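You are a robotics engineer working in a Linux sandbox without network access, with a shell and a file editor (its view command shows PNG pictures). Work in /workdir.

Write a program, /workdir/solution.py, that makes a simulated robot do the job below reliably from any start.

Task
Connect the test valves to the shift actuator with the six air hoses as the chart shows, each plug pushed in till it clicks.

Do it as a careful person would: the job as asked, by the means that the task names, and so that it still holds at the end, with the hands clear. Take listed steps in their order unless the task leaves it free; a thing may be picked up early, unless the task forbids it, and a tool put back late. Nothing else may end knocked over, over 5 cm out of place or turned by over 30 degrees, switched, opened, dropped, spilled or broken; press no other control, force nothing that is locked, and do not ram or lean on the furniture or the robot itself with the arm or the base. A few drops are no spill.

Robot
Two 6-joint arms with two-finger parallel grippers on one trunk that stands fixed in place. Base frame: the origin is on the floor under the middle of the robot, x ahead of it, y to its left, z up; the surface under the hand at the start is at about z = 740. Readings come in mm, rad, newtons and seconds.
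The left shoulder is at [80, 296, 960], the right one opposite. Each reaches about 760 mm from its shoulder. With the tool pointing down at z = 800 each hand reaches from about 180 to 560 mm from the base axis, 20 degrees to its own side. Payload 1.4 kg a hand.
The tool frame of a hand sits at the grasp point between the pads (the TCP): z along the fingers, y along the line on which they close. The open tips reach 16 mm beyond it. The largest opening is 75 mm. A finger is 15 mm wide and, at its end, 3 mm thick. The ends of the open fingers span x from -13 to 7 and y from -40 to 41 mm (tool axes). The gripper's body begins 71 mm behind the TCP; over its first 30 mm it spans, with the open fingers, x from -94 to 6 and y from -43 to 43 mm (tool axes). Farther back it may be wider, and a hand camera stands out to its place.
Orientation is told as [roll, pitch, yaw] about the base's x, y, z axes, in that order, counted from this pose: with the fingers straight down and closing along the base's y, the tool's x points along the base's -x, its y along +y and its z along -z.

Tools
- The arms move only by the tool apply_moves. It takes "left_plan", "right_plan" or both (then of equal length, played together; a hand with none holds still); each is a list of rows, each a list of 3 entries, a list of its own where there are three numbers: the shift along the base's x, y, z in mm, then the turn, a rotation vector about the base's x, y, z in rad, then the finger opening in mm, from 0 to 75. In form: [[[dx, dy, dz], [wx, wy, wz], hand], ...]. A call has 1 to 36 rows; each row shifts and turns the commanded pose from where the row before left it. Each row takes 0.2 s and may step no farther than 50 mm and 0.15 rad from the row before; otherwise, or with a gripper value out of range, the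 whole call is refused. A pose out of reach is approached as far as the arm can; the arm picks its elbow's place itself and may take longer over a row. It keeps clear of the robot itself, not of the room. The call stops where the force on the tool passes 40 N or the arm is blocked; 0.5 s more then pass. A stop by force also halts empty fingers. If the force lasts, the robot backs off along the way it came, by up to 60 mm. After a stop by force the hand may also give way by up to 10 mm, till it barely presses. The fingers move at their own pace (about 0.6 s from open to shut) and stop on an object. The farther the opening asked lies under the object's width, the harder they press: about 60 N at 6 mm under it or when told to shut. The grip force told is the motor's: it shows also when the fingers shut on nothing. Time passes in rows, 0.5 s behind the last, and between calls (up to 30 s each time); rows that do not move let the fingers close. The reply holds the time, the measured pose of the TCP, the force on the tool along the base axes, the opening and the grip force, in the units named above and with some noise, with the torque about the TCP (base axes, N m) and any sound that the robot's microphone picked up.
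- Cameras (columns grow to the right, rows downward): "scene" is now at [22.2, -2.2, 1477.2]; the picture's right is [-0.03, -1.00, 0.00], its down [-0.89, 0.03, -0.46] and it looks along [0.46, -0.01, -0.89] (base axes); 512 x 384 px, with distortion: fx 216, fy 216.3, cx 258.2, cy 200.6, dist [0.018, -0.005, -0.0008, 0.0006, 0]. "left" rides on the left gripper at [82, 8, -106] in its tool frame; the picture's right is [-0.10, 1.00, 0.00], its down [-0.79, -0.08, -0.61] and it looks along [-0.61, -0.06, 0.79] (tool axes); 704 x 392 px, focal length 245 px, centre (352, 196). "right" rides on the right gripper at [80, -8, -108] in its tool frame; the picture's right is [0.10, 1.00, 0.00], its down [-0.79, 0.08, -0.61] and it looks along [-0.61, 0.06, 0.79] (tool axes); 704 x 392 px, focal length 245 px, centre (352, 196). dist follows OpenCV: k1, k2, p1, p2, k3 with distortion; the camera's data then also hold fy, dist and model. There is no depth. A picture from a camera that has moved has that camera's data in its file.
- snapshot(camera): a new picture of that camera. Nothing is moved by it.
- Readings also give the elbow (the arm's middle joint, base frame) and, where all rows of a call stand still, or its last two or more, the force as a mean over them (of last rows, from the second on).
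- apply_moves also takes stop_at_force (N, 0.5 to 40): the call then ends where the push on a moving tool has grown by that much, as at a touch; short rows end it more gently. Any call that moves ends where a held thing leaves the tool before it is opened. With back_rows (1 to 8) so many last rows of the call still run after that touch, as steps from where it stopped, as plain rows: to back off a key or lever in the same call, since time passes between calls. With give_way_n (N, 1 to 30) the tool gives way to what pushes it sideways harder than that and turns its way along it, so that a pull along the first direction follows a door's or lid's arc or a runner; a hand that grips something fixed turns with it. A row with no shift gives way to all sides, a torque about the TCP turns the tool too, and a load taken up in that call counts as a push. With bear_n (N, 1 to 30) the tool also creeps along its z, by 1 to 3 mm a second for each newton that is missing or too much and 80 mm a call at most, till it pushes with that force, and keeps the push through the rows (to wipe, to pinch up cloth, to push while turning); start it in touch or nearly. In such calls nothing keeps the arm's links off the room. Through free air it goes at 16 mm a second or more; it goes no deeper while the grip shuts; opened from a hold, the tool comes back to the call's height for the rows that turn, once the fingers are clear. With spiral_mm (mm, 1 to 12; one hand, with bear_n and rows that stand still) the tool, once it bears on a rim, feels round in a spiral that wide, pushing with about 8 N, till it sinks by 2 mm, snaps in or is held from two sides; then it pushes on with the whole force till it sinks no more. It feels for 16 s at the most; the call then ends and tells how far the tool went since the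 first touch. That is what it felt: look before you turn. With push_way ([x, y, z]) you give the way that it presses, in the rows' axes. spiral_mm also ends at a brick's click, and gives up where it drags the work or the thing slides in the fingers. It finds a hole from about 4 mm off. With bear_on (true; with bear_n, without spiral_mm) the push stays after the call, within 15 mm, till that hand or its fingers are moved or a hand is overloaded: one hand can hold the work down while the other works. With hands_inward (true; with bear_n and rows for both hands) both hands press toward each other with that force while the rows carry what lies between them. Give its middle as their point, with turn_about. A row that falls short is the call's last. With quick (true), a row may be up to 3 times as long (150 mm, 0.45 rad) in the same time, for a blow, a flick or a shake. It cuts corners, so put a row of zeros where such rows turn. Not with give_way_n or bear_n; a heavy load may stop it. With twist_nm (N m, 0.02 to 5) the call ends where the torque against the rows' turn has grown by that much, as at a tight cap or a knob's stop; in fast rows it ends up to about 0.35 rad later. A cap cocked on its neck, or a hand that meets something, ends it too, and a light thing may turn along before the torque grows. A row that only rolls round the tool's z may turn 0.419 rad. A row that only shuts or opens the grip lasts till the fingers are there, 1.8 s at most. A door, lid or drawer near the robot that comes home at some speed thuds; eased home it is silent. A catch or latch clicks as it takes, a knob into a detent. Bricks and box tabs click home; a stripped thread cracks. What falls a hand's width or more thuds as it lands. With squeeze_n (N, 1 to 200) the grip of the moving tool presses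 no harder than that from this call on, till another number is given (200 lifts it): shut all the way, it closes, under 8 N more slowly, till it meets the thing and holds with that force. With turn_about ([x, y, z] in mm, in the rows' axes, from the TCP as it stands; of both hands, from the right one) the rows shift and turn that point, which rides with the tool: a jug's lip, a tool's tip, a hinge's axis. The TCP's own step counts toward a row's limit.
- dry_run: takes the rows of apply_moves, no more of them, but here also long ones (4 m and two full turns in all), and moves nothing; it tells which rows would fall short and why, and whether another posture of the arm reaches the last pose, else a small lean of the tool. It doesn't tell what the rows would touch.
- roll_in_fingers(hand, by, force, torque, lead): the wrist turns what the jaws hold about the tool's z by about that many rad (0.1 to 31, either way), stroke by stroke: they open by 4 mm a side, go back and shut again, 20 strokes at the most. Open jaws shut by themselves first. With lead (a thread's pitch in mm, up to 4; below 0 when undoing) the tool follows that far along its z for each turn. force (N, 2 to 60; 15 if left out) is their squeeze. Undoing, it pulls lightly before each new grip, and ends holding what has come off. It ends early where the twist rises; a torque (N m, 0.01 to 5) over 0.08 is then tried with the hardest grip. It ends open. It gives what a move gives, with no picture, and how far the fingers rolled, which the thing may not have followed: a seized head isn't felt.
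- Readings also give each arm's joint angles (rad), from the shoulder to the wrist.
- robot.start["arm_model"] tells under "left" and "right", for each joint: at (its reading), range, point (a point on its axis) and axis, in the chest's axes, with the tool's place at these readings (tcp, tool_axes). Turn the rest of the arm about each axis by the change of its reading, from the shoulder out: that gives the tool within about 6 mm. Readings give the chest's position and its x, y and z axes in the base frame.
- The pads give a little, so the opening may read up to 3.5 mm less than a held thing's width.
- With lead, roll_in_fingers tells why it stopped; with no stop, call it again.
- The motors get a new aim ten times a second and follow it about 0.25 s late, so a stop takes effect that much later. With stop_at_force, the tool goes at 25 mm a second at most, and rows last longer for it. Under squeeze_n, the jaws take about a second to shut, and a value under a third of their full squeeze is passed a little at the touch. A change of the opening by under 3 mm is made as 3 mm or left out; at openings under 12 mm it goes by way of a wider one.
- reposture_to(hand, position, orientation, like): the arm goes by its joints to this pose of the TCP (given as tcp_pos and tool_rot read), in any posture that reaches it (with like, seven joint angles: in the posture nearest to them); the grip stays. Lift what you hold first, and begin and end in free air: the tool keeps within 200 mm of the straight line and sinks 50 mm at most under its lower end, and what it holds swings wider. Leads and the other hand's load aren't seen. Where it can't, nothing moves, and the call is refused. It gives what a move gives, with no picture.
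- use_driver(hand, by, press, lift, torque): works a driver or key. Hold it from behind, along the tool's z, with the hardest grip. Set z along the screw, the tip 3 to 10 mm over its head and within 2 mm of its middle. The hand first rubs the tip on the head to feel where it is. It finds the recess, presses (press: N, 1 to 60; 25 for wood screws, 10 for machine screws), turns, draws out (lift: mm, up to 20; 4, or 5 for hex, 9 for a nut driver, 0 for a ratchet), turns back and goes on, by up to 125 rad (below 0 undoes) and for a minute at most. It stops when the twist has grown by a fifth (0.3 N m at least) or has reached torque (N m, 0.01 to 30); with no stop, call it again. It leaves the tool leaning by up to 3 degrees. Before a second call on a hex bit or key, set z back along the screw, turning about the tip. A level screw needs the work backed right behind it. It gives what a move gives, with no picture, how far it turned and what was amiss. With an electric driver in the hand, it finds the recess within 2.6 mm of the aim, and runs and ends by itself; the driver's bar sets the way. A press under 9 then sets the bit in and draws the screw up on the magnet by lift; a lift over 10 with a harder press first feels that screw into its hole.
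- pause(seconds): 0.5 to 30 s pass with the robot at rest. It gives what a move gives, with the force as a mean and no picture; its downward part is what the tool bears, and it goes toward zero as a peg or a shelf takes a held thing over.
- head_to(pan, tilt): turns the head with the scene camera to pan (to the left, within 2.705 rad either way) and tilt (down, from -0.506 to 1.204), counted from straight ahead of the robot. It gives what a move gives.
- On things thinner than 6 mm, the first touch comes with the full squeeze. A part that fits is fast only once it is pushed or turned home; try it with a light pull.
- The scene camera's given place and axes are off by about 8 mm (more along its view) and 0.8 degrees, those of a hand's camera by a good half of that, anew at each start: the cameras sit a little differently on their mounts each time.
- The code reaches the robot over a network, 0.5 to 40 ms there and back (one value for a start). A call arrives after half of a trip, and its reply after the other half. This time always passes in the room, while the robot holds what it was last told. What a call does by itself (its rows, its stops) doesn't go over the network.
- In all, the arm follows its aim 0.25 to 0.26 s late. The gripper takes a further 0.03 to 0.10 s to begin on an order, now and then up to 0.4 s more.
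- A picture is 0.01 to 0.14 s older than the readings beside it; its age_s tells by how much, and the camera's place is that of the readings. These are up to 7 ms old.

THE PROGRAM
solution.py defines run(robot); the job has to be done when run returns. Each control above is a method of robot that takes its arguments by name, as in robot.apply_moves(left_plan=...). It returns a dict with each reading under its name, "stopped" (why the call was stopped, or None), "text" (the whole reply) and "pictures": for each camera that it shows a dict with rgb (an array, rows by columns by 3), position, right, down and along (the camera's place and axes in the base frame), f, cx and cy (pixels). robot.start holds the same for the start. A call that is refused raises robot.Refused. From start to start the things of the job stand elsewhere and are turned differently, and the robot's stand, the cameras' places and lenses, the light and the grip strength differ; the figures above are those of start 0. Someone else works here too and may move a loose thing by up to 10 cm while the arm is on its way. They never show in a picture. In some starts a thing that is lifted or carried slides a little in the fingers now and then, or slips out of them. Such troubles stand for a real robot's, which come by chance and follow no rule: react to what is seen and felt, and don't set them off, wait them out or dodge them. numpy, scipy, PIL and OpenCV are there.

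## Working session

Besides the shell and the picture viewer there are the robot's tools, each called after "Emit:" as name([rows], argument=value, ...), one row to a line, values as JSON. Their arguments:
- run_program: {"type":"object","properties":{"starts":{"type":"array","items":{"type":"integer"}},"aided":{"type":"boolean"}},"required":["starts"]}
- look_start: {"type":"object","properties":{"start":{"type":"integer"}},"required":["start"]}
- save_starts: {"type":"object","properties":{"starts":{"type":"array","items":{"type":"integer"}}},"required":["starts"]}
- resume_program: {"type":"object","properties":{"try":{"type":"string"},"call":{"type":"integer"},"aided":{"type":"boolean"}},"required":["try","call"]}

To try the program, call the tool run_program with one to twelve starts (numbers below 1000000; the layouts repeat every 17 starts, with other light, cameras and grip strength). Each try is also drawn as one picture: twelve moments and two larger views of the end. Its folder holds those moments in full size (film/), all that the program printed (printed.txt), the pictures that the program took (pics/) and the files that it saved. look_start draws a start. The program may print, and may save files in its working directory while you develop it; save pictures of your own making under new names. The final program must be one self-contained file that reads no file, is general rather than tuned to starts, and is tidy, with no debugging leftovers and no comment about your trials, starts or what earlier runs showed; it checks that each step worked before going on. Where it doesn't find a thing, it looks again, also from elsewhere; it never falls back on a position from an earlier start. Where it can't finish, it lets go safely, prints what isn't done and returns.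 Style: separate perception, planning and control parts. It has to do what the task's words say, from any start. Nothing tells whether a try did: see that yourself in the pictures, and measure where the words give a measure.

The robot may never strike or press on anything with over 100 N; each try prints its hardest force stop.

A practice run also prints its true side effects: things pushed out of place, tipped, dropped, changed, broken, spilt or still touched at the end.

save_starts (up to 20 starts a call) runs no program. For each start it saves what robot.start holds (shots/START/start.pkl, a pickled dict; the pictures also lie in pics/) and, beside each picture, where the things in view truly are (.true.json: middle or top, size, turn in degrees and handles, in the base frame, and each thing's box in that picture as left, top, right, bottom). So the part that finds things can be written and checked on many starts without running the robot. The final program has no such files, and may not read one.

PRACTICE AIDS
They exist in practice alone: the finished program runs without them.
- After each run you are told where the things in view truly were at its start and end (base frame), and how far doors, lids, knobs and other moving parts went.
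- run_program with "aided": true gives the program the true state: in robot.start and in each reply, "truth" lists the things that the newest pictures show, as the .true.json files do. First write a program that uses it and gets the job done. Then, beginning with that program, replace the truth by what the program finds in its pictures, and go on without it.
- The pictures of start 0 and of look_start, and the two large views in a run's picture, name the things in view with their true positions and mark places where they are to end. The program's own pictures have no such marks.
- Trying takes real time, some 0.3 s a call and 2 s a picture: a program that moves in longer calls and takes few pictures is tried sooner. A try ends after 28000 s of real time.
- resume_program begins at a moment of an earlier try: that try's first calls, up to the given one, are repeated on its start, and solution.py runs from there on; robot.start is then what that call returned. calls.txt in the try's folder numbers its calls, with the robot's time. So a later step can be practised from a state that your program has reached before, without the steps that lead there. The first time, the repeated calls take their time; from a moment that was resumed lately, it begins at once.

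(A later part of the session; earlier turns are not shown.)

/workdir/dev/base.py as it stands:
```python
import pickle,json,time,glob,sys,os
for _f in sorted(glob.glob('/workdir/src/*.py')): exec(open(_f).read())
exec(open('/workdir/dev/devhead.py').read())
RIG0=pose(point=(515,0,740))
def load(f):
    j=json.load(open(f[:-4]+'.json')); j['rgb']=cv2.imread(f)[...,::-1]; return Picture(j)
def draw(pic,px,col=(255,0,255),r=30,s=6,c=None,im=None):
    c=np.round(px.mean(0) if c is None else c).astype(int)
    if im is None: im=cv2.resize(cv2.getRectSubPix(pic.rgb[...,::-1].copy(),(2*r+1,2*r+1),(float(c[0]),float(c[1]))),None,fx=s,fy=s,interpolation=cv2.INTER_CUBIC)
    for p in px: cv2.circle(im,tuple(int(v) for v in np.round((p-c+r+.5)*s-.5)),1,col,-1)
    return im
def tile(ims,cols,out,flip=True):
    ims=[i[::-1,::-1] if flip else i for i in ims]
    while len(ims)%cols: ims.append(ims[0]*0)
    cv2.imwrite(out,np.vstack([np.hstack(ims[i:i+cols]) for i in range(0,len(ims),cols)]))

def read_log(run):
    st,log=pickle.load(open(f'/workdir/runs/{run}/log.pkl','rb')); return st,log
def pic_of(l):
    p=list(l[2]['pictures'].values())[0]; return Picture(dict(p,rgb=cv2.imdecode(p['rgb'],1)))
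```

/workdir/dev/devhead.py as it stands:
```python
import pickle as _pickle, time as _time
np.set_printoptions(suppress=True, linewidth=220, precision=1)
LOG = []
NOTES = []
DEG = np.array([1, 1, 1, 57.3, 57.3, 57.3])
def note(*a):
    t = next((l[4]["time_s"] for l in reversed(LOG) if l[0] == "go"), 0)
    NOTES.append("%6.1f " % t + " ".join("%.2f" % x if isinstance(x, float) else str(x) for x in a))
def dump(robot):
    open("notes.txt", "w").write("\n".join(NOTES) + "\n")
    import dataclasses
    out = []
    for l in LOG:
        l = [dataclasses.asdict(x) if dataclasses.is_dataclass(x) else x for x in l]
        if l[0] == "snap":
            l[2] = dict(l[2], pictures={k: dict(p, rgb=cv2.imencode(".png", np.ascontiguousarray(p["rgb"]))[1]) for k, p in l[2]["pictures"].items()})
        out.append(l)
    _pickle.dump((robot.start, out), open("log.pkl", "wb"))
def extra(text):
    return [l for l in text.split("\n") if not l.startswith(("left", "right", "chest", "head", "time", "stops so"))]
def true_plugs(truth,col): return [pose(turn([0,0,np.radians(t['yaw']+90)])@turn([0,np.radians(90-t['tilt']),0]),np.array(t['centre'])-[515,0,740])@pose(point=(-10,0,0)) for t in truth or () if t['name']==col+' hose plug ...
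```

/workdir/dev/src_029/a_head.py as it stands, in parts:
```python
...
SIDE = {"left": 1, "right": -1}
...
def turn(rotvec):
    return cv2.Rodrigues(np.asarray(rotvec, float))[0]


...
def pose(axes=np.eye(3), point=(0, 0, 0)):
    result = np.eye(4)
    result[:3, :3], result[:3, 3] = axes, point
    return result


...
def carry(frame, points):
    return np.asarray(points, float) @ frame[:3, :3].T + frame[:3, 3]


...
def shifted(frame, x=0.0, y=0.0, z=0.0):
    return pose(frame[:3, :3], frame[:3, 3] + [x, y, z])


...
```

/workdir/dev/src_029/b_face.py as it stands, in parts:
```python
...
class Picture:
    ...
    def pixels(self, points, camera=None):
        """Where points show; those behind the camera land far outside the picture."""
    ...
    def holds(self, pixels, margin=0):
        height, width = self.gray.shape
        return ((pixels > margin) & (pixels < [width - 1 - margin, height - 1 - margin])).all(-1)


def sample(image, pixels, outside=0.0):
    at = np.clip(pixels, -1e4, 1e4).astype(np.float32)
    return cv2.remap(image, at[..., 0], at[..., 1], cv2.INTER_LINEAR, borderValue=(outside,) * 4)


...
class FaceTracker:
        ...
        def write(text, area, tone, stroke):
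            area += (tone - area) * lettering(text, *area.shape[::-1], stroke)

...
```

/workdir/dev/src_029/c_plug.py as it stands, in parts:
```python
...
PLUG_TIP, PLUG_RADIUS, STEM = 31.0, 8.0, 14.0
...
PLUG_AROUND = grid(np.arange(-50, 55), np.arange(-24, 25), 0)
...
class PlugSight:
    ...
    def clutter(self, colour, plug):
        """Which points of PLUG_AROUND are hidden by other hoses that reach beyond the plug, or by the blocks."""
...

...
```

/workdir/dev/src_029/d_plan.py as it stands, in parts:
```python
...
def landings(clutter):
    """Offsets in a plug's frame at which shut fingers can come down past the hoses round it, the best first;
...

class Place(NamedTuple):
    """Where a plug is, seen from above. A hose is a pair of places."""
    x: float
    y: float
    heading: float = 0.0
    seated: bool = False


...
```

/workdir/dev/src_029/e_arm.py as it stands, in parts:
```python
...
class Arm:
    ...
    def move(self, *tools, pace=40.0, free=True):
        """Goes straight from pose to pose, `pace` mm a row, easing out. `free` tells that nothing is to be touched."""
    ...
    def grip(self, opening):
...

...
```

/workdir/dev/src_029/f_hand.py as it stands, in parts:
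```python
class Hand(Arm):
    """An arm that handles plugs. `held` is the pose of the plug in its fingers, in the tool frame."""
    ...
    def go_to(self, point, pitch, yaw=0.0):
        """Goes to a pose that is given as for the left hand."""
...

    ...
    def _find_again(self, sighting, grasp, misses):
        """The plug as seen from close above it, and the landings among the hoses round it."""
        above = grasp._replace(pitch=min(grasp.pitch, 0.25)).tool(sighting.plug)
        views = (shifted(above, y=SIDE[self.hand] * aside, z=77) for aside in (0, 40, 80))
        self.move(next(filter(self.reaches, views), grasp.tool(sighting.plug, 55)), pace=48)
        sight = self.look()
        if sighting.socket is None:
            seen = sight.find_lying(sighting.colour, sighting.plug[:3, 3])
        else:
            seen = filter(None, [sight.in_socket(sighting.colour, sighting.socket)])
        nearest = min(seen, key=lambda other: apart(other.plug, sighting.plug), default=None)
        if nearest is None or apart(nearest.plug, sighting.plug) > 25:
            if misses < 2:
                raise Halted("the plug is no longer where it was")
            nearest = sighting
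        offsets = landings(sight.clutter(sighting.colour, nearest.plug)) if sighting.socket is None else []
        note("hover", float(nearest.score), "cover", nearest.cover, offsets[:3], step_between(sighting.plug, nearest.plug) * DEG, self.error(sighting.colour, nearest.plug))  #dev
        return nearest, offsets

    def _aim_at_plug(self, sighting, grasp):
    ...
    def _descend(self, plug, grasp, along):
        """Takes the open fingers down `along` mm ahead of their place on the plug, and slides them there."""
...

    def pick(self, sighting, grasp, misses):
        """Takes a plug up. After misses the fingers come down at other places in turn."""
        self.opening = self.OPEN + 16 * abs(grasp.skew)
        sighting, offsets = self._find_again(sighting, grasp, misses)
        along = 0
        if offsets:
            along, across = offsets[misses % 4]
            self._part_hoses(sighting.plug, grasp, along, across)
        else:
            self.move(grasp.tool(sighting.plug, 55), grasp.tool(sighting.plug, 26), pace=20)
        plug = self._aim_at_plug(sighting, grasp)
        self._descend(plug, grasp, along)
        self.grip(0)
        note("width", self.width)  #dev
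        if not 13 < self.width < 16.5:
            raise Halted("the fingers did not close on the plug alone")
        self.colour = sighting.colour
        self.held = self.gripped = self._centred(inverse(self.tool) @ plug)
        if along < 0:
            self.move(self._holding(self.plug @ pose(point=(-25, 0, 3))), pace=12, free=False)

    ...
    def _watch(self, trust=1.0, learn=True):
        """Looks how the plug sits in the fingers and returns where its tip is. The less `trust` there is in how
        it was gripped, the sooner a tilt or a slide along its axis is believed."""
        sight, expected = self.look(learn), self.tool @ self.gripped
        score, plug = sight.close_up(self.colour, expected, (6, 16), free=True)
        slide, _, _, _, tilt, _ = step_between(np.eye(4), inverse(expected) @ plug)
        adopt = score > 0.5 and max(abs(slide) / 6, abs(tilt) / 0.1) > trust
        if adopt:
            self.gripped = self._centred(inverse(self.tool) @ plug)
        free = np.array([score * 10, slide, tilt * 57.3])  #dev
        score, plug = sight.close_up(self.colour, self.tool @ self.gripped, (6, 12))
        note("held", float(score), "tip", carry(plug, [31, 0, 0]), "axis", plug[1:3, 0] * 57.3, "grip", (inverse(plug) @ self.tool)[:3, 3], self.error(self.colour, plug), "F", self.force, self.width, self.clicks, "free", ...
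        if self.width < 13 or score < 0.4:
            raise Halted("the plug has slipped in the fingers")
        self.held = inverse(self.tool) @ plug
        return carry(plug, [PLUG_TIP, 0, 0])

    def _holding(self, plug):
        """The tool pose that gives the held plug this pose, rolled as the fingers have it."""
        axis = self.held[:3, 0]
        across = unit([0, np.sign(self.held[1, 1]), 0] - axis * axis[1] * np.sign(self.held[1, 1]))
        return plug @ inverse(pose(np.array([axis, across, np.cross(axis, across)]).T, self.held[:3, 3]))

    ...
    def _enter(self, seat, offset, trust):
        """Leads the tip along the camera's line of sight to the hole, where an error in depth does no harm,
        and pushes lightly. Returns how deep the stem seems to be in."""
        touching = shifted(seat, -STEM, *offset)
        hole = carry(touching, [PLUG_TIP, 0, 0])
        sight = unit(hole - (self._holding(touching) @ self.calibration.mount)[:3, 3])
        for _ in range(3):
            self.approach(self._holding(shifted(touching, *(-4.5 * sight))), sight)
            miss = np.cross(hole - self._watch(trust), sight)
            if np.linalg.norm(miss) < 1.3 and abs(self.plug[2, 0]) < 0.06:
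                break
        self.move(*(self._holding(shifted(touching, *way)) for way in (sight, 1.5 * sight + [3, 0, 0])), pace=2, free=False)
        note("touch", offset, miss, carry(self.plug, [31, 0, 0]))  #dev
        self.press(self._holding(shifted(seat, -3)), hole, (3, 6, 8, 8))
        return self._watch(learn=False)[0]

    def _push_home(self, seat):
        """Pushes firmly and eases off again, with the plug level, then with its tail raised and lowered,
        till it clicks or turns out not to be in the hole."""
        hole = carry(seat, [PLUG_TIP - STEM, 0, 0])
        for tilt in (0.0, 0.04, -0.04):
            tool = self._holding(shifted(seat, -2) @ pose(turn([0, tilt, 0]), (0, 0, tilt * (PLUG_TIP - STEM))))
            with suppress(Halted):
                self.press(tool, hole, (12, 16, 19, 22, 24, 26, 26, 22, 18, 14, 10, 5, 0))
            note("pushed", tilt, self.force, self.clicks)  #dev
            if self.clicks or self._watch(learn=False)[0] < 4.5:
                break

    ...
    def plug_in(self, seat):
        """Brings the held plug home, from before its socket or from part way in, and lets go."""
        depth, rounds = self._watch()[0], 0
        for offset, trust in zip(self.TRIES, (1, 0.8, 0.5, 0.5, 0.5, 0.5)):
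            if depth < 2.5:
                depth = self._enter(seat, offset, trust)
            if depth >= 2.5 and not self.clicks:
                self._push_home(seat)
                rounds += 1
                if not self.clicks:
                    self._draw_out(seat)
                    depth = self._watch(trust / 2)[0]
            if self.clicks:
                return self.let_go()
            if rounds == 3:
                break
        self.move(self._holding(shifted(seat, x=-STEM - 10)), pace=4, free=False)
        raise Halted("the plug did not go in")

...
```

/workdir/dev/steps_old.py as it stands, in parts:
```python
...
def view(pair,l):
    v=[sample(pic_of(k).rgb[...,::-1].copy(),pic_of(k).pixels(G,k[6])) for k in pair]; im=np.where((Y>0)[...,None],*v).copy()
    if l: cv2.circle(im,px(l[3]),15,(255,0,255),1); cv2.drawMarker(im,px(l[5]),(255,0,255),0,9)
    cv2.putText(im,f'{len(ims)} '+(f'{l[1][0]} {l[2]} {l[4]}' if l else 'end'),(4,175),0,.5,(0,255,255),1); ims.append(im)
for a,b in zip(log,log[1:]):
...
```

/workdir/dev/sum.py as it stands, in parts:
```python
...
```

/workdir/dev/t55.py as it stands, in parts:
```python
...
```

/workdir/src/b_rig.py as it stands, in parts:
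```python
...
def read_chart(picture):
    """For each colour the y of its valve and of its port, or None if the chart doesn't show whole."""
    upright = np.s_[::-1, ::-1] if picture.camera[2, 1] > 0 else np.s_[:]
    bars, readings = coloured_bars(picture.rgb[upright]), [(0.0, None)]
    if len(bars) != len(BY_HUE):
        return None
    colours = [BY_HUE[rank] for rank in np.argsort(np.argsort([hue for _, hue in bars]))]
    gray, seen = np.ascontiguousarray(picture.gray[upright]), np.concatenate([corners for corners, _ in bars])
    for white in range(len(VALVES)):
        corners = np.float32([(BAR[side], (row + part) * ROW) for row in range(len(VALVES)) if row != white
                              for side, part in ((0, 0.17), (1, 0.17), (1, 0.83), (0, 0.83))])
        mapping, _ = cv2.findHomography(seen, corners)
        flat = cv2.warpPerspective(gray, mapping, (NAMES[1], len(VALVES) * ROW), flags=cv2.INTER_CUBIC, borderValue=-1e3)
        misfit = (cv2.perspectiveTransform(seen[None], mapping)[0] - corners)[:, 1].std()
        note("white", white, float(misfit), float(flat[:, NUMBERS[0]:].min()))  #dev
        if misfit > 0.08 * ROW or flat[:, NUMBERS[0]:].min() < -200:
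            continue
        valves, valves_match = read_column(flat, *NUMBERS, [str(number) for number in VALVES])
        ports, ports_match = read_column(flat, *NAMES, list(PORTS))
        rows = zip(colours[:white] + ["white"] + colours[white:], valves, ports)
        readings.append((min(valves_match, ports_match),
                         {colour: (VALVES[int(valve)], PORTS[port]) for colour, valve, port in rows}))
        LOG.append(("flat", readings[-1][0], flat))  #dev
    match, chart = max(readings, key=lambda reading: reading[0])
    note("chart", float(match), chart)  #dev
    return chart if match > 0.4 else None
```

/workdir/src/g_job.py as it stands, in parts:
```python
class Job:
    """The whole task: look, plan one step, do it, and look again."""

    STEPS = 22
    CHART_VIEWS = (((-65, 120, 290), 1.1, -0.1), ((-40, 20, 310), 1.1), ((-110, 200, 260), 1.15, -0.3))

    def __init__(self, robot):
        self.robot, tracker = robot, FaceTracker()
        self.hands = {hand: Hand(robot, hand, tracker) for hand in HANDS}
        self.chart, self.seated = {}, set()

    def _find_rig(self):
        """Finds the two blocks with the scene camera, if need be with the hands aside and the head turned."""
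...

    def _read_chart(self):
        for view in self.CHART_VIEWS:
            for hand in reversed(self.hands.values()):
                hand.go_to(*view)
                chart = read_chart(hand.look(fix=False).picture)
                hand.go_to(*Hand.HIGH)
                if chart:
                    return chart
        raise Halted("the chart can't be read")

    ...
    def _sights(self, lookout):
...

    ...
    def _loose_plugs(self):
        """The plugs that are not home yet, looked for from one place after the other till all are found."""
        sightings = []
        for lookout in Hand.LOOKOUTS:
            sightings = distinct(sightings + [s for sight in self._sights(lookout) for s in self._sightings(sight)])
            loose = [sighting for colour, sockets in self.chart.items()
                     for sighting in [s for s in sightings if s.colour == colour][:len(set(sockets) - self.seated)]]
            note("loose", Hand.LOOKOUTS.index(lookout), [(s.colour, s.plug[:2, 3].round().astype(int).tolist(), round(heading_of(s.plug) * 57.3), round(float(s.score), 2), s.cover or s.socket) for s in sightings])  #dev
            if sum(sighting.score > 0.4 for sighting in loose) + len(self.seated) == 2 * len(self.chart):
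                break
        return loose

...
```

View /workdir/start0/pics/000_scene.png

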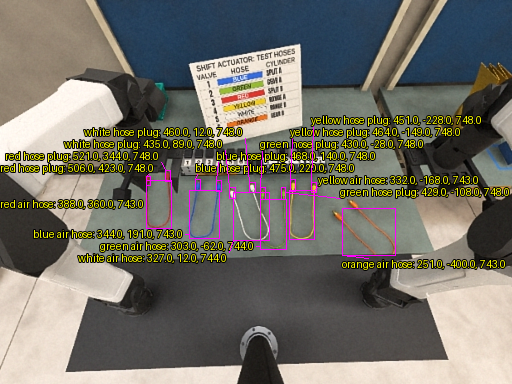

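```bash
cd /workdir && sed -i 's/misfit > 0.08 \* ROW/misfit > 0.16 * ROW/' src/b_rig.py && python dev/t55.py && python dev/sum.py 028 029
```

```text
028_start5 True ['8.92', '14.58', '15.33', '14.53', '3.48', '8.92'] 0.68 [np.float32(0.26), np.float32(0.17)]
029_start0 True ['8.75', '14.48', '15.68', '14.50', '2.68', '8.75'] 0.57 [np.float32(0.22), np.float32(0.23)]
029_start1 True ['8.67', '14.50', '15.71', '14.46', '2.36', '8.67'] 0.54 [np.float32(0.21), np.float32(0.22)]
029_start10 None ['8.37', '14.29', '15.29', '14.51', '2.29', '8.37'] 0.00 []
029_start10 True ['8.73', '14.19', '15.35', '14.55', '3.27', '8.73'] 0.65 [np.float32(0.2), np.float32(0.26)]
029_start11 True ['9.41', '14.67', '15.64', '14.81', '4.35', '9.41'] 0.70 [np.float32(0.18), np.float32(0.2)]
029_start12 True ['9.21', '15.19', '15.48', '14.47', '3.61', '9.21'] 0.65 [np.float32(0.19), np.float32(0.26)]
029_start2 True ['9.14', '14.50', '15.98', '14.77', '3.34', '9.14'] 0.69 [np.float32(0.26), np.float32(0.21)]
029_start3 None ['8.59', '14.44', '15.33', '14.51', '2.63', '8.59'] 0.00 []
029_start4 True ['8.79', '14.42', '15.39', '14.48', '3.09', '8.79'] 0.54 [np.float32(0.18), np.float32(0.22)]
029_start6 True ['8.83', '14.23', '15.54', '14.65', '3.34', '8.83'] 0.64 [np.float32(0.17), np.float32(0.24)]
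029_start7 True ['9.30', '14.62', '15.55', '14.81', '4.14', '9.30'] 0.68 [np.float32(0.14), np.float32(0.18)]
029_start8 True ['8.72', '14.18', '15.63', '14.74', '2.90', '8.72'] 0.64 [np.float32(0.25), np.float32(0.21)]
029_start9 None ['8.98', '14.47', '15.56', '14.65', '3.44', '8.98'] 0.00 []
028_start5 rY-211 lB250 rY~-70 lW90 rW-249 lB~0!way rG-131 lB~0!way rO-169 rO50(2,1) lR170 lB~0s!way lB~0s!width lB~0s!way lB~0!width lB~0s!way lB~0s!way lB~0!way lB~0!width lB~0!way lY130 lG210 lR-89 lB-51s!way rB-51s!way rB-51!way lB-51s!way lB-51s!way rB-51!way lB-51!way rB-51s!way lB-51s(1,3)!slid
029_start0 lB250(2,1) rG-131 lG210(2,1) rY-211(2,1) lW90 rW-249 lB-51 lR170 lY130(3,2) lR-89 rO-169 rO50
029_start1 lB250 rY-211(2,1) lB~270 lY130(1,3) rG-131(2,1) lW90 lG210(2,1) lB~10 rW-249(3,7) rB-51 lR170 lR-89 rO-169 rO50
029_start10 lB250 lG~120 lW90(2,1) rG-131 lY130 rY-211 rO-169(2,1) rW-249 lG~10 lB-51 lG210(2,1) lR170 lR-89 rO50
029_start11 lB250 rY-211 lW90 rW-249(2,1) lG210 lB-51 lR170(1,2) rG~10 lY130 rG-131 lR-89 rO-169(3,2) rO50
029_start12 rG-131 rG~-90 rY-211 lW90(3,1) lB-51 lG210(2,2) lY130(2,1) rW-249!lost lB250 lR170 lR-89 rW-249s!width rO50 rW-249s rO-169
029_start2 lW90(2,1) lB~0 rY-211 rG-131 lG210 lY130(2,1) rB-51 lR170 rO-169 rW-249 lB~10 lB250 lR-89 rO50
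029_start3 rG-131 lR250 lW~10 lB~130 lW90 lB170 lG210 lB-51 rY-249(2,1) rY130 rW-211!gone lR-89 rO-169 rO50 rW-211!way rW-211s!way rW-211s!width rW-211!way rW-211!way rW-211!width rW-211s!way rW-211!way
029_start4 lB250 rY-211 rW-249(2,1) rG-131(2,1) lG210 lB-51 lR170 rY~10s lW90 lY130(2,1) lR-89 rO-169 rO50
029_start6 lB250 lG~10 lW90 rO-169 rY-211(2,1) rG-131 rW-249(2,1) rY130(2,1) rG~10 lG~170 lB-51 lG~190 lG~10 lG210!way lR170(1,2) lR-89 lG210!way lG210s!way lG210s!way lG210!way lG210(2,1) rO50
029_start7 lB250 lG210 rY-211 lW90 rW-249 lB-51 rY130 rG-131 lR170 lR-89 rO-169 rO50
029_start8 lB250 rG~-10 rY-211 rG-131 lW90 rW-249 lG210 lY130(1,9)!noin rO-169 lY130s(1,2) lB-51 lR170!way lR170 rO~10s rR-89!way rR-89s!way rR-89!force rR-89!force lR~290!way lR~-60!way rR~-120!force rR~-120!force
029_start9 lB250(6,1) lW90 rW-249 rG-131 lG210 rR-89 lB-51 lR170(4,1) rY-211 rY~10 lY130 rO-169(2,1) rO50
```

```bash
cd /workdir && python dev/t52.py "n==0" && cat dev/t50.py
```

```text
exec(open('/workdir/dev/base.py').read())
import pickle
ims=[];pics=[]
for d in sorted(glob.glob('runs/029*')+glob.glob('runs/028*')):
    st,log=read_log(os.path.basename(d))
    idx=[i for i,l in enumerate(log) if l[0]=='flat']
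    for k in range(0,len(idx),6):
        g=idx[k:k+6]; best=max(g,key=lambda i:log[i][1])
        sn=[l for l in log[:g[0]] if l[0]=='snap'][-1]; pics.append((d,sn))
        f=cv2.cvtColor(np.clip(log[best][2],0,255).astype(np.uint8),8); cv2.putText(f,d[5:]+' %.2f'%log[best][1],(130,15),0,.5,(0,0,255),1); ims.append(f)
pickle.dump(pics,open('dev/charts.pkl','wb'))
tile(ims,4,'v/m.png',False)
tile([cv2.resize(pic_of(s).rgb[::-1,::-1,::-1],None,fx=.6,fy=.6,interpolation=cv2.INTER_AREA) for _,s in pics],4,'v/n.png',False)
```

View /workdir/v/m.png

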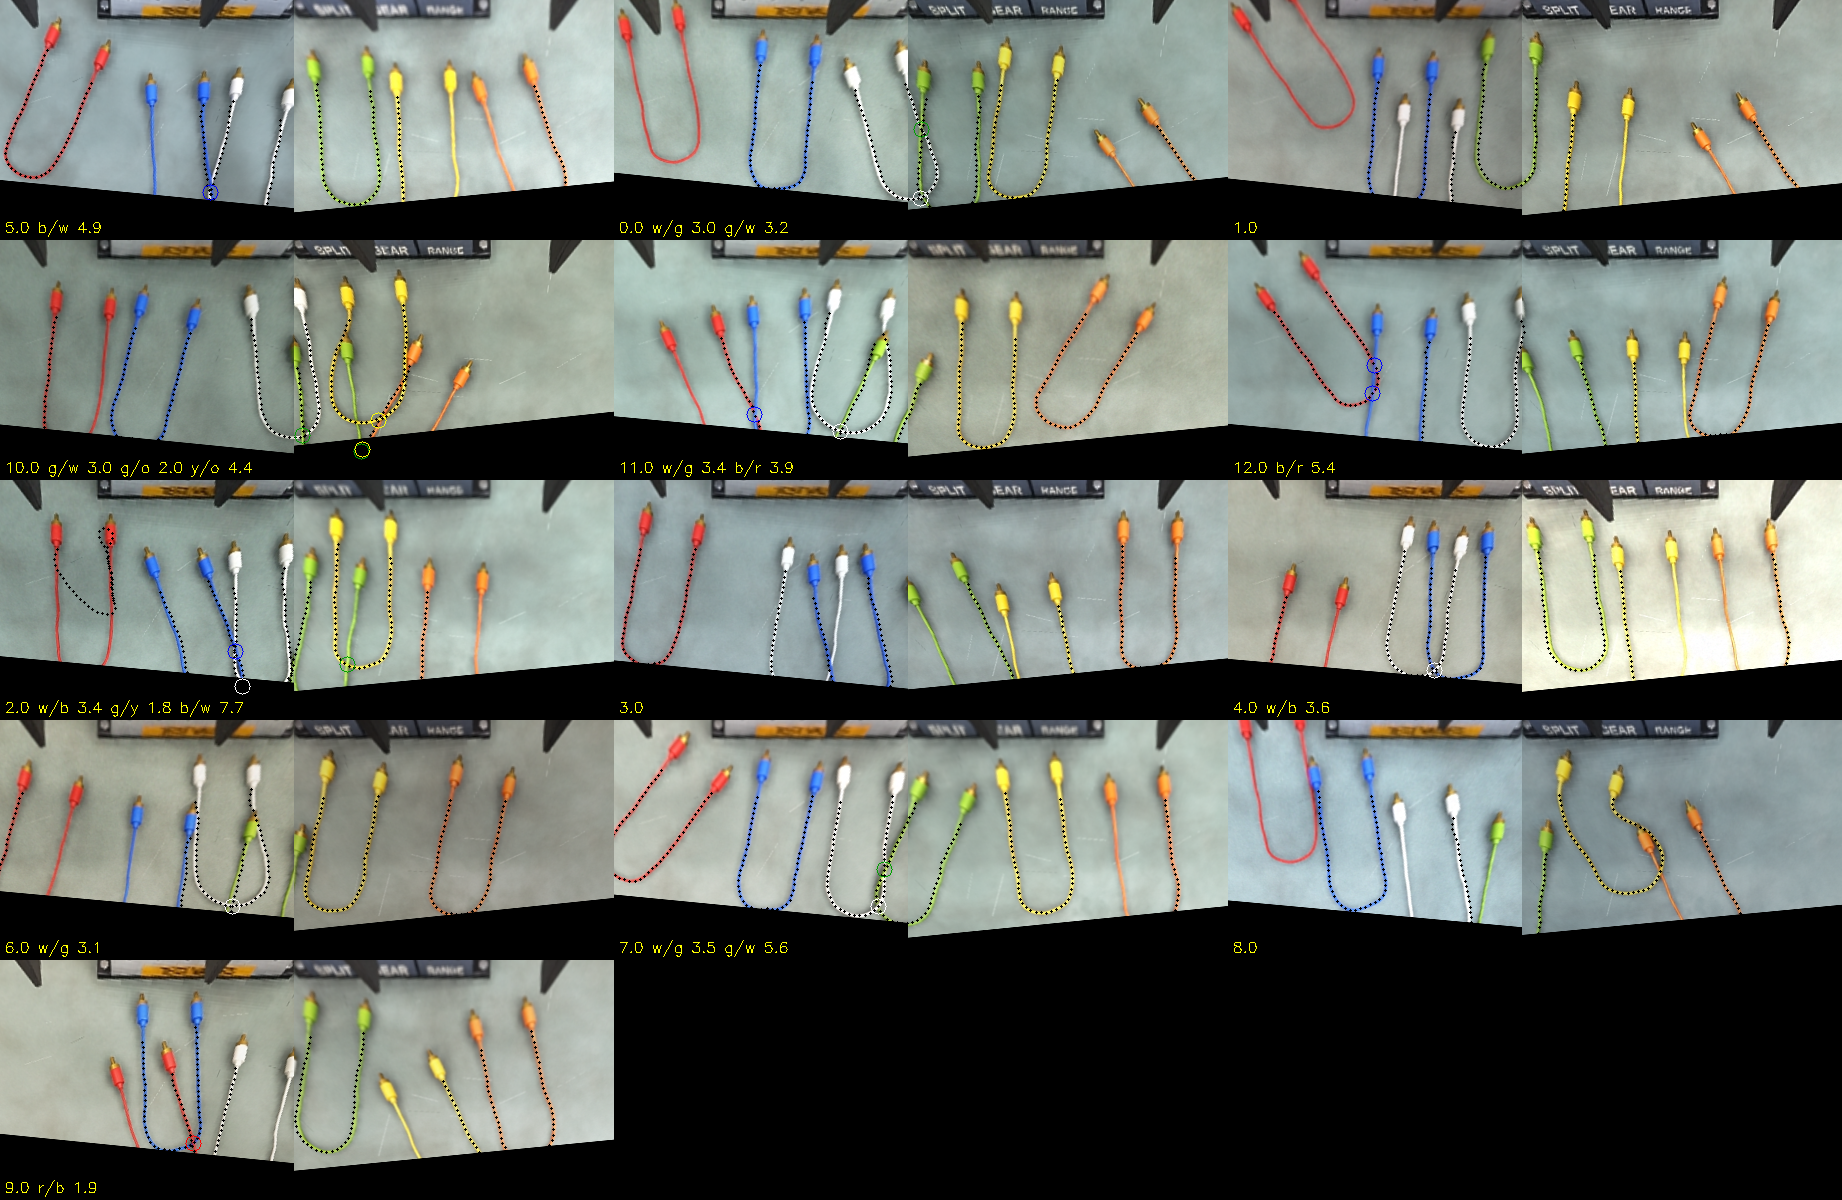

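```bash
cd /workdir && python - <<'E'
exec(open('/workdir/dev/base.py').read())
P=pickle.load(open('dev/charts.pkl','rb'))
tile([cv2.resize(pic_of(s).rgb[::-1,::-1,::-1],None,fx=.55,fy=.55,interpolation=cv2.INTER_AREA) for _,s in P[:12]],4,'v/n.png',False)
E
```

```text
(no output)
```

View /workdir/v/n.png

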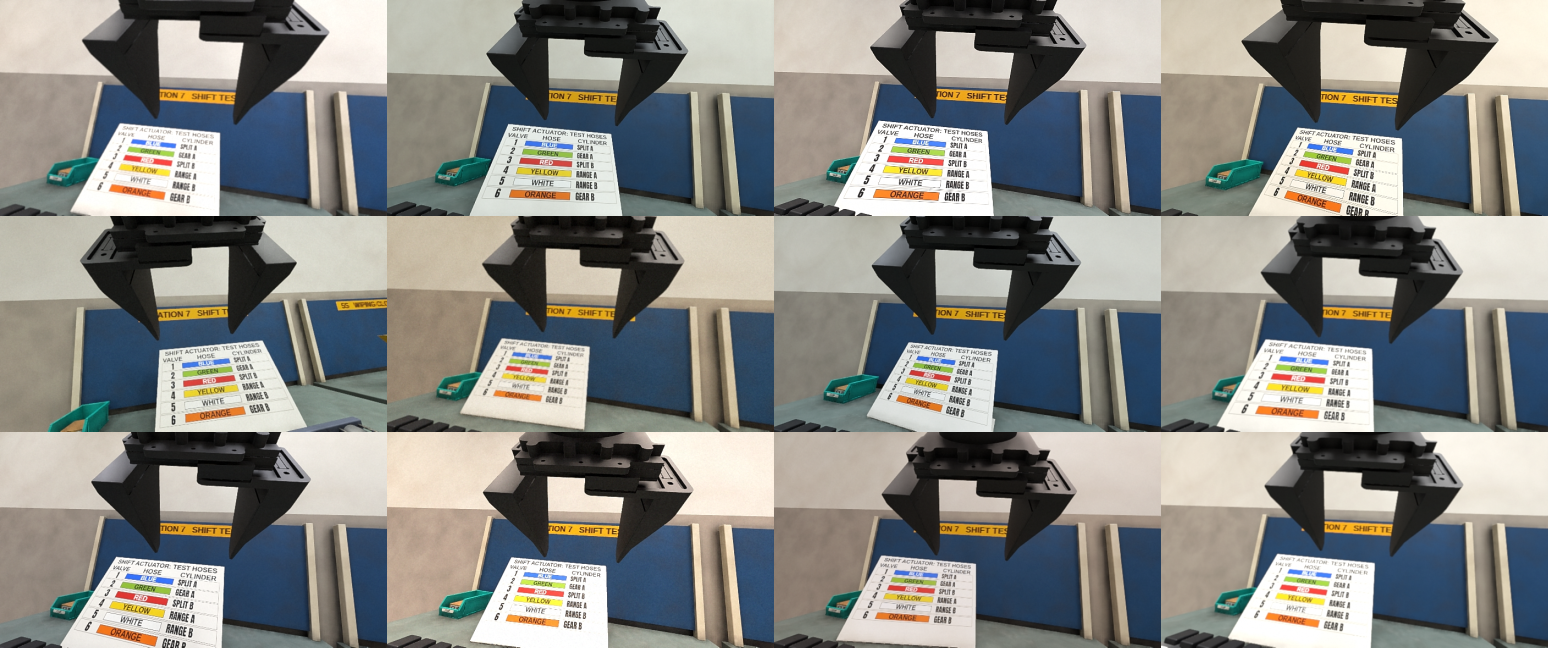

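```bash
cd /workdir && python - <<'E'
import re
def sub(f,a,b):
    s=open(f).read(); assert s.count(a)==1,(f,a,s.count(a)); open(f,'w').write(s.replace(a,b))
g='src/g_job.py'; h='src/f_hand.py'; d='src/d_plan.py'
sub(g,"CHART_VIEWS = (((-65, 120, 290), 1.1, -0.1), ((-40, 20, 310), 1.1), ((-110, 200, 260), 1.15, -0.3))",
 "CHART_VIEWS = (((-65, 120, 275), 1.1, -0.1), ((-40, 20, 295), 1.1), ((-110, 200, 260), 1.15, -0.3),\n                   ((-90, 90, 250), 1.1, -0.1))")
sub(g,'''    def _read_chart(self):
        for view in self.CHART_VIEWS:''','''    def _read_chart(self):
        """Reads the chart from one place after the other till two readings agree."""
        readings = []
        for view in self.CHART_VIEWS:''')
sub(g,'''                if chart:
                    return chart
''','''                if chart and chart in readings:
                    return chart
                readings.append(chart)
''')
sub(g,'''        sightings = []
        for lookout in Hand.LOOKOUTS:''','''        sightings = []
        self._sights(Hand.REAR)
        for lookout in Hand.LOOKOUTS:''')
sub(g,'''            hand.go_to(*Hand.HIGH)
        return worked''','''            hand.go_to(*Hand.REAR)
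        return worked''')
sub(h,'''    TRIES =''','''    REAR = ((-250, 240, 270), 0.0)
    TRIES =''')
# insertion
sub(h,"adopt = score > 0.5 and max(","adopt = score > 0.5 and abs(slide) < 11 and max(")
sub(h,'''    def _holding(self, plug):''','''    def _depth(self, seat, trust=1.0, learn=False):
        """How deep the stem seems to be in the socket."""
        tip = self._watch(trust, learn)
        return tip[0] if math.dist(tip[1:], seat[1:3, 3]) < 4 else min(tip[0], 0)

    def _holding(self, plug):''')
sub(h,"        return self._watch(learn=False)[0]\n","        return self._depth(seat)\n")
sub(h,'''        hole = carry(seat, [PLUG_TIP - STEM, 0, 0])
        for tilt in (0.0, 0.04, -0.04):
            tool = self._holding(shifted(seat, -2) @ pose(turn([0, tilt, 0]), (0, 0, tilt * (PLUG_TIP - STEM))))
''','''        hole = carry(seat, [PLUG_TIP - STEM, 0, 0])
        for tilt in (0.0, 0.04, -0.04):
            goal = shifted(seat, max(-2, depth + 4 - STEM))
            tool = self._holding(goal @ pose(turn([0, tilt, 0]), (0, 0, tilt * (PLUG_TIP - STEM))))
''')
sub(h,"def _push_home(self, seat):","def _push_home(self, seat, depth):")
sub(h,"if self.clicks or self._watch(learn=False)[0] < 4.5:","if self.clicks or (depth := self._depth(seat)) < 4.5:")
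sub(h,"depth, rounds = self._watch()[0], 0","depth, rounds = self._depth(seat, learn=True), 0")
sub(h,"self._push_home(seat)\n","self._push_home(seat, depth)\n")
sub(h,"depth = self._watch(trust / 2)[0]","depth = self._depth(seat, trust / 2, learn=True)")
# bycatch
sub(d,'''class Place(NamedTuple):''','''def flank(clutter):
    """The side of a plug, 1 for its left or -1, against which another hose lies; 0 if there is none."""
    x, y = PLUG_AROUND[..., 0], PLUG_AROUND[..., 1]
    left, right = (clutter[(np.abs(x - 2) < 16) & (np.abs(y - 11 * side) < 5)].mean() for side in (1, -1))
    return np.sign(left - right) * (abs(left - right) > 0.08)


class Place(NamedTuple):''')
sub(h,'''        """The plug as seen from close above it, and the landings among the hoses round it."""''','''        """The plug as seen from close above it, and the clutter round it."""''')
sub(h,'''        offsets = landings(sight.clutter(sighting.colour, nearest.plug)) if sighting.socket is None else []
        note("hover", float(nearest.score), "cover", nearest.cover, offsets[:3],''','''        clutter = sight.clutter(sighting.colour, nearest.plug) & (sighting.socket is None)
        note("hover", float(nearest.score), "cover", nearest.cover, landings(clutter)[:3], flank(clutter),''')
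sub(h,"        return nearest, offsets\n","        return nearest, clutter\n")
sub(h,'''    def pick(self, sighting''','''    def _draw_aside(self, plug, grasp, along, across):
        """Nips the plug above a hose that lies against it, and moves it off that hose. Returns its new pose."""
        opening, moved = self.opening, plug @ pose(point=(0, across, 0))
        self._descend(shifted(plug, z=3), grasp, along)
        self.grip(12)
        self.move(grasp.tool(shifted(moved, z=3)), pace=6)
        self.grip(opening)
        return moved

    def pick(self, sighting''')
sub(h,'''        sighting, offsets = self._find_again(sighting, grasp, misses)
        along = 0
        if offsets:
''','''        sighting, clutter = self._find_again(sighting, grasp, misses)
        along = 0
        if offsets := landings(clutter):
''')
sub(h,'''        self._descend(plug, grasp, along)
        self.grip(0)
''','''        if flank(clutter) and not sighting.cover:
            plug, along = self._draw_aside(plug, grasp, along, -11 * flank(clutter)), 0
        self._descend(plug, grasp, along)
        self.grip(0)
''')
E
python dev/build.py dev
```

```text
1683 lines
```

Emit:
run_program(starts=[8,13,14,15,16,3], aided=true)

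```text
start 8: the program ran to its end; ended at 1693 s after 1045 calls; force stops 1, the hardest at 56 N; side effects: none; picture: runs/030_start8/film.png
truly, at the start (base frame, mm): blue air hose middle [345.0, 252.0, 743.0]; blue hose plug middle [465.0, 311.0, 748.0], turned -80.0 degrees; blue hose plug middle [477.0, 232.0, 748.0], turned -81.0 degrees; green air hose middle [252.0, 17.0, 743.0]; green hose plug middle [383.0, 39.0, 748.0], turned -98.0 degrees; green hose plug middle [372.0, -40.0, 748.0], turned -98.0 degrees; red air hose middle [419.0, 354.0, 743.0]; red hose plug middle [538.0, 414.0, 748.0], turned -81.0 degrees; red hose plug middle [551.0, 335.0, 748.0], turned -81.0 degrees; yellow air hose middle [355.0, -137.0, 744.0]; yellow hose plug middle [475.0, -69.0, 748.0], turned -106.0 degrees; yellow hose plug middle [453.0, -146.0, 748.0], turned -106.0 degrees; white air hose middle [293.0, 127.0, 743.0]; white hose plug middle [412.0, 187.0, 748.0], turned -81.0 degrees; white hose plug middle [424.0, 108.0, 748.0], turned -81.0 degrees; orange air hose middle [270.0, -274.0, 743.0]
truly, at the end (base frame, mm): blue air hose middle [432.0, 100.0, 768.0]; blue hose plug middle [508.0, -51.0, 780.0], turned -90.0 degrees; blue hose plug middle [508.0, 250.0, 780.0], turned -90.0 degrees; green air hose middle [437.0, 52.0, 767.0]; green hose plug middle [508.0, 210.0, 780.0], turned -90.0 degrees; green hose plug middle [507.0, -131.0, 780.0], turned -90.0 degrees; red air hose middle [404.0, 46.0, 768.0]; red hose plug middle [508.0, -89.0, 780.0], turned -91.0 degrees; red hose plug middle [508.0, 170.0, 780.0], turned -90.0 degrees; yellow air hose middle [426.0, -49.0, 761.0]; yellow hose plug middle [508.0,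 130.0, 780.0], turned 172.0 degrees; yellow hose plug middle [508.0, -211.0, 780.0], turned -91.0 degrees; white air hose middle [462.0, -54.0, 776.0]; white hose plug middle [507.0, -249.0, 780.0], turned -91.0 degrees; white hose plug middle [506.0, 89.0, 780.0], turned -89.0 degrees; orange air hose middle [392.0, -61.0, 758.0]
12 seated {('left', 130.0): 1}
All six hoses are connected.

start 13: the program ran to its end; ended at 691 s after 406 calls; force stops 0; side effects: none; picture: runs/030_start13/film.png
truly, at the start (base frame, mm): blue air hose middle [289.0, 133.0, 744.0]; blue hose plug middle [396.0, 214.0, 748.0], turned -68.0 degrees; blue hose plug middle [422.0, 137.0, 748.0], turned -71.0 degrees; green air hose middle [287.0, 49.0, 744.0]; green hose plug middle [420.0, 56.0, 748.0], turned -101.0 degrees; green hose plug middle [403.0, -14.0, 748.0], turned -103.0 degrees; red air hose middle [337.0, 283.0, 743.0]; red hose plug middle [423.0, 385.0, 748.0], turned -58.0 degrees; red hose plug middle [466.0, 318.0, 748.0], turned -58.0 degrees; yellow air hose middle [314.0, -144.0, 743.0]; yellow hose plug middle [421.0, -65.0, 748.0], turned -71.0 degrees; yellow hose plug middle [447.0, -140.0, 748.0], turned -71.0 degrees; white air hose middle [319.0, 63.0, 743.0]; white hose plug middle [446.0, 102.0, 748.0], turned -87.0 degrees; white hose plug middle [446.0, 22.0, 748.0], turned -90.0 degrees; orange air hose middle [281.0, -273.0, 743.0]
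truly, at the end (base frame, mm): blue air hose middle [409.0, 98.0, 757.0]; blue hose plug middle [508.0, 250.0, 780.0], turned -90.0 degrees; blue hose plug middle [508.0, -51.0, 780.0], turned -90.0 degrees; green air hose middle [425.0, 40.0, 758.0]; green hose plug middle [508.0, 210.0, 780.0], turned -90.0 degrees; green hose plug middle [508.0, -131.0, 780.0], turned -90.0 degrees; red air hose middle [411.0, 43.0, 770.0]; red hose plug middle [508.0, -89.0, 780.0], turned -90.0 degrees; red hose plug middle [508.0, 170.0, 780.0], turned -90.0 degrees; yellow air hose middle [423.0, -42.0, 760.0]; yellow hose plug middle [508.0, 130.0, 780.0], turned -89.0 degrees; yellow hose plug middle [508.0, -211.0, 780.0], turned -90.0 degrees; white air hose middle [424.0, -73.0, 760.0]; white hose plug middle [508.0, 90.0, 780.0], turned -90.0 degrees; white hose plug middle [508.0, -249.0, 780.0], turned -90.0 degrees; orange air hose middle [406.0, -63.0, 773.0]
12 seated {}
All six hoses are connected.

start 14: the program ran to its end; ended at 953 s after 555 calls; force stops 0; side effects: none; picture: runs/030_start14/film.png
truly, at the start (base frame, mm): blue air hose middle [281.0, 196.0, 743.0]; blue hose plug middle [408.0, 238.0, 748.0], turned -89.0 degrees; blue hose plug middle [409.0, 158.0, 748.0], turned -89.0 degrees; green air hose middle [249.0, 21.0, 744.0]; green hose plug middle [370.0, 69.0, 748.0], turned -87.0 degrees; green hose plug middle [381.0, -10.0, 748.0], turned -86.0 degrees; red air hose middle [363.0, 377.0, 743.0]; red hose plug middle [495.0, 395.0, 748.0], turned -99.0 degrees; red hose plug middle [482.0, 316.0, 748.0], turned -99.0 degrees; yellow air hose middle [321.0, -51.0, 743.0]; yellow hose plug middle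 [454.0, -54.0, 748.0], turned -109.0 degrees; yellow hose plug middle [429.0, -130.0, 748.0], turned -109.0 degrees; white air hose middle [334.0, 54.0, 743.0]; white hose plug middle [456.0, 108.0, 748.0], turned -84.0 degrees; white hose plug middle [465.0, 28.0, 748.0], turned -84.0 degrees; orange air hose middle [380.0, -399.0, 743.0]
truly, at the end (base frame, mm): blue air hose middle [408.0, 98.0, 758.0]; blue hose plug middle [508.0, 250.0, 780.0], turned -90.0 degrees; blue hose plug middle [508.0, -51.0, 780.0], turned -91.0 degrees; green air hose middle [434.0, 32.0, 760.0]; green hose plug middle [508.0, 210.0, 780.0], turned -90.0 degrees; green hose plug middle [507.0, -131.0, 780.0], turned -91.0 degrees; red air hose middle [411.0, 44.0, 770.0]; red hose plug middle [508.0, -89.0, 780.0], turned -91.0 degrees; red hose plug middle [508.0, 170.0, 780.0], turned -89.0 degrees; yellow air hose middle [401.0, -129.0, 770.0]; yellow hose plug middle [469.0, -156.0, 750.0], turned 115.0 degrees; yellow hose plug middle [508.0, -211.0, 780.0], turned -90.0 degrees; white air hose middle [427.0, -72.0, 759.0]; white hose plug middle [508.0, 90.0, 780.0], turned -90.0 degrees; white hose plug middle [506.0, -249.0, 780.0], turned -91.0 degrees; orange air hose middle [407.0, -66.0, 771.0]
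Stopped: no plug shows that can be reached
Not connected: valve 4

start 15: the program ran to its end; ended at 1127 s after 610 calls; force stops 1, the hardest at 40 N; side effects: none; picture: runs/030_start15/film.png
truly, at the start (base frame, mm): blue air hose middle [306.0, 64.0, 745.0]; blue hose plug middle [416.0, 146.0, 748.0], turned -70.0 degrees; blue hose plug middle [436.0, 63.0, 748.0], turned -71.0 degrees; green air hose middle [280.0, -21.0, 745.0]; green hose plug middle [413.0, -24.0, 748.0], turned -105.0 degrees; green hose plug middle [388.0, -100.0, 748.0], turned -112.0 degrees; red air hose middle [462.0, 454.0, 743.0]; red hose plug middle [541.0, 345.0, 748.0], turned -127.0 degrees; yellow air hose middle [335.0, -89.0, 743.0]; yellow hose plug middle [469.0, -81.0, 748.0], turned -104.0 degrees; yellow hose plug middle [449.0, -158.0, 748.0], turned -104.0 degrees; white air hose middle [320.0, 65.0, 745.0]; white hose plug middle [453.0, 103.0, 748.0], turned -90.0 degrees; white hose plug middle [441.0, 19.0, 748.0], turned -94.0 degrees; orange air hose middle [343.0, -298.0, 743.0]; orange hose plug middle [451.0, -218.0, 748.0], turned -71.0 degrees
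truly, at the end (base frame, mm): blue air hose middle [423.0, 139.0, 761.0]; blue hose plug middle [508.0, 250.0, 780.0], turned -89.0 degrees; blue hose plug middle [412.0, 219.0, 748.0], turned 0.0 degrees; green air hose middle [433.0, 34.0, 763.0]; green hose plug middle [508.0, 210.0, 780.0], turned -89.0 degrees; green hose plug middle [508.0, -131.0, 780.0], turned -90.0 degrees; red air hose middle [425.0, 451.0, 743.0]; red hose plug middle [578.0, 404.0, 748.0], turned -111.0 degrees; red hose plug middle [462.0, 340.0, 748.0], turned -128.0 degrees; yellow air hose middle [397.0, -131.0, 752.0]; yellow hose plug middle [464.0, -173.0, 750.0], turned -163.0 degrees; yellow hose plug middle [508.0, -211.0, 780.0], turned -90.0 degrees; white air hose middle [430.0, 78.0, 764.0]; white hose plug middle [473.0, -28.0, 748.0], turned -147.0 degrees; white hose plug middle [508.0, 90.0, 780.0], turned -129.0 degrees; orange air hose middle [343.0, -298.0, 743.0]
5 seated {('left', 90.0): 2, ('left', None): 2, ('right', 90.0): 1, ('left', 170.0): 1, ('left', 130.0): 1, ('right', 130.0): 1}
Not connected: valve 3, valve 4, valve 6, SPLIT A, SPLIT B, GEAR B, RANGE B

start 16: the program ran to its end; ended at 943 s after 551 calls; force stops 0; side effects: none; picture: runs/030_start16/film.png
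truly, at the start (base frame, mm): blue air hose middle [277.0, 190.0, 743.0]; blue hose plug middle [407.0, 221.0, 748.0], turned -94.0 degrees; blue hose plug middle [401.0, 141.0, 748.0], turned -94.0 degrees; green air hose middle [344.0, 19.0, 743.0]; green hose plug middle [468.0, 66.0, 748.0], turned -87.0 degrees; green hose plug middle [473.0, -14.0, 748.0], turned -87.0 degrees; red air hose middle [327.0, 367.0, 743.0]; red hose plug middle [456.0, 400.0, 748.0], turned -93.0 degrees; red hose plug middle [452.0, 320.0, 748.0], turned -93.0 degrees; yellow air hose middle [282.0, -91.0, 743.0]; yellow hose plug middle [414.0, -67.0, 748.0], turned -97.0 degrees; yellow hose plug middle [404.0, -146.0, 748.0], turned -97.0 degrees; white air hose middle [276.0, 69.0, 744.0]; white hose plug middle [409.0, 80.0, 748.0], turned -103.0 degrees; white hose plug middle [391.0, 2.0, 748.0], turned -103.0 degrees; orange air hose middle [254.0, -278.0, 743.0]
truly, at the end (base frame, mm): blue air hose middle [409.0, 98.0, 758.0]; blue hose plug middle [508.0, 250.0, 780.0], turned -90.0 degrees; blue hose plug middle [508.0, -51.0, 780.0], turned -90.0 degrees; green air hose middle [433.0, 35.0, 762.0]; green hose plug middle [508.0, 210.0, 780.0], turned -89.0 degrees; green hose plug middle [508.0, -131.0, 780.0], turned -90.0 degrees; red air hose middle [418.0, 38.0, 768.0]; red hose plug middle [508.0, -89.0, 780.0], turned -90.0 degrees; red hose plug middle [508.0, 170.0, 780.0], turned -90.0 degrees; yellow air hose middle [424.0, -43.0, 759.0]; yellow hose plug middle [508.0, 130.0, 780.0], turned -89.0 degrees; yellow hose plug middle [508.0, -211.0, 780.0], turned -91.0 degrees; white air hose middle [427.0, -71.0, 761.0]; white hose plug middle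 [508.0, 90.0, 780.0], turned -90.0 degrees; white hose plug middle [508.0, -249.0, 780.0], turned -91.0 degrees; orange air hose middle [409.0, -62.0, 773.0]
12 seated {('left', 210.0): 2, ('right', -51.0): 1}
All six hoses are connected.

start 3: the program ran to its end; ended at 965 s after 570 calls; force stops 1, the hardest at 40 N; side effects: none; picture: runs/030_start3/film.png
truly, at the start (base frame, mm): blue air hose middle [293.0, 80.0, 744.0]; blue hose plug middle [410.0, 143.0, 748.0], turned -84.0 degrees; blue hose plug middle [425.0, 64.0, 748.0], turned -81.0 degrees; green air hose middle [281.0, -95.0, 743.0]; green hose plug middle [380.0, -5.0, 748.0], turned -65.0 degrees; green hose plug middle [413.0, -78.0, 748.0], turned -65.0 degrees; red air hose middle [353.0, 379.0, 743.0]; red hose plug middle [486.0, 390.0, 748.0], turned -102.0 degrees; red hose plug middle [468.0, 312.0, 748.0], turned -102.0 degrees; yellow air hose middle [250.0, -207.0, 743.0]; yellow hose plug middle [367.0, -142.0, 748.0], turned -78.0 degrees; yellow hose plug middle [383.0, -220.0, 748.0], turned -78.0 degrees; white air hose middle [303.0, 155.0, 743.0]; white hose plug middle [435.0, 180.0, 748.0], turned -98.0 degrees; white hose plug middle [423.0, 102.0, 748.0], turned -89.0 degrees; orange air hose middle [345.0, -361.0, 743.0]
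truly, at the end (base frame, mm): blue air hose middle [411.0, 100.0, 756.0]; blue hose plug middle [507.0, 250.0, 780.0], turned -90.0 degrees; blue hose plug middle [508.0, -51.0, 780.0], turned -89.0 degrees; green air hose middle [424.0, 38.0, 758.0]; green hose plug middle [508.0, 210.0, 780.0], turned -89.0 degrees; green hose plug middle [508.0, -131.0, 780.0], turned -90.0 degrees; red air hose middle [410.0, 42.0, 770.0]; red hose plug middle [508.0, -89.0, 780.0], turned -90.0 degrees; red hose plug middle [508.0, 170.0, 780.0], turned -90.0 degrees; yellow air hose middle [424.0, -40.0, 758.0]; yellow hose plug middle [508.0, 130.0, 780.0], turned -90.0 degrees; yellow hose plug middle [508.0, -211.0, 780.0], turned -90.0 degrees; white air hose middle [424.0, -77.0, 758.0]; white hose plug middle [508.0, 90.0, 780.0], turned -90.0 degrees; white hose plug middle [508.0, -249.0, 780.0], turned -90.0 degrees; orange air hose middle [416.0, -64.0, 761.0]
12 seated {('left', -51.0): 2, ('left', None): 3}
All six hoses are connected.
```

```bash
cd /workdir && python dev/sum.py 030 && cat > dev/steps.py <<'E'
# top-down views (both hand cameras, rear and high) at each planning cycle: steps.py RUN [first] [count] [out]
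exec(open('/workdir/dev/base.py').read())
run=sys.argv[1]; a0=int(sys.argv[2]) if len(sys.argv)>2 else 0; n=int(sys.argv[3]) if len(sys.argv)>3 else 18
S=1.9; X,Y=np.meshgrid(np.arange(40,-370,-S),np.arange(490,-490,-S),indexing='ij'); G=np.stack([X,Y,X*0+6],-1)
px=lambda P:(int((490-P[1,3])/S),int((40-P[0,3])/S)); ims=[]
for i,(snaps,l) in enumerate(cycles(run)):
    if not a0<=i<a0+n: continue
    im=np.zeros(G.shape,np.uint8)
    for k in snaps[:4]:
        p=pic_of(k); q=p.pixels(G,k[6]); m=p.holds(q)&(Y*SIDE[k[1]]>=0); im[m]=sample(p.rgb[...,::-1].copy(),q)[m]
    if l: cv2.circle(im,px(l[3]),15,(255,0,255),1); cv2.drawMarker(im,px(l[5]),(255,0,255),0,9)
    cv2.putText(im,f'{i} '+(f'{l[1][0]} {l[2]} {l[4]}' if l else 'end'),(4,208),0,.5,(0,255,255),1); ims.append(im)
tile(ims,3,sys.argv[4] if len(sys.argv)>4 else 'v/m.png',False)
E
cat >> dev/base.py <<'E'

def cycles(run):
    """For each planning cycle the lookout snapshots (in pairs) and the step that followed."""
    st,log=read_log(run); out=[]; snaps=[]
    for a,b in zip(log,log[1:]):
        if a[0]==b[0]=='snap' and a[1]=='left' and b[1]=='right': snaps+=[a,b]
        if b[0]=='step' and snaps: out.append((snaps,b)); snaps=[]
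    return out+([(snaps,None)] if len(snaps)>=4 else [])
E
python dev/steps.py 030_start14 0 18; python dev/steps.py 030_start15 0 18 v/n.png
```

```text
030_start13 lG~0 lB250 rY-211(2,1) lW90 lG210 rY~0 rG-131 lB-51(1,3) lR170 rY130 rW-249 lR-89 rO-169 rO50
030_start14 rY-211(2,1) rY~-170 rG-131 lW90 rW-249 lB250 rG~10 lB-51 lG210 lR170 lR-89 rY130!blocked lY130(6,0)!noin rY~60!way rO-169 rO50 lY130s!width rY130!width
030_start15 rY-211(2,1) rG~-30 lB250 rG~-30 rG-131 lW90!way lW90!way lB~270 rY~-30 lG~-70 lB~290 lG210 lW~10s!width lW~-10s!force lW~-10 rY~-170s lW~10 rW90s!slid lR170(3,9)!noin lW90(1,3) lY130!slid rY130!width
030_start16 lB250 rY-211 rG-131 rG~-110 rW~-10 lW90 lY130 rW-249 lB-51 lG210!way rO-169 lR170 lR-89 lG210!slid lG210 rO50 rB-51(0,9)!noin lB-51
030_start3 lB250(2,1) lB~270 rG-131 rY-211 lW~30 lW90 lG210 rY130 rW-249 lB-51(6,0)!noin rO-169 rO50 lR170 lR-89 lB-51!way lB~-10!way lB~-10!way lB~-10!force lB~-10 rB-51
030_start8 lB250 rG~-10 rY-211 rG-131 lW90 rW-249 lG210 lY130(4,3)!force rO-169 lB-51 lR170 rO50(4,2) lR-89 lY130 rB-51(1,7) rB-51(1,7) rB-51(1,7) rB-51(1,7) rB-51(1,7) rB-51(1,7) rB-51(1,7) rB-51(1,7)
```

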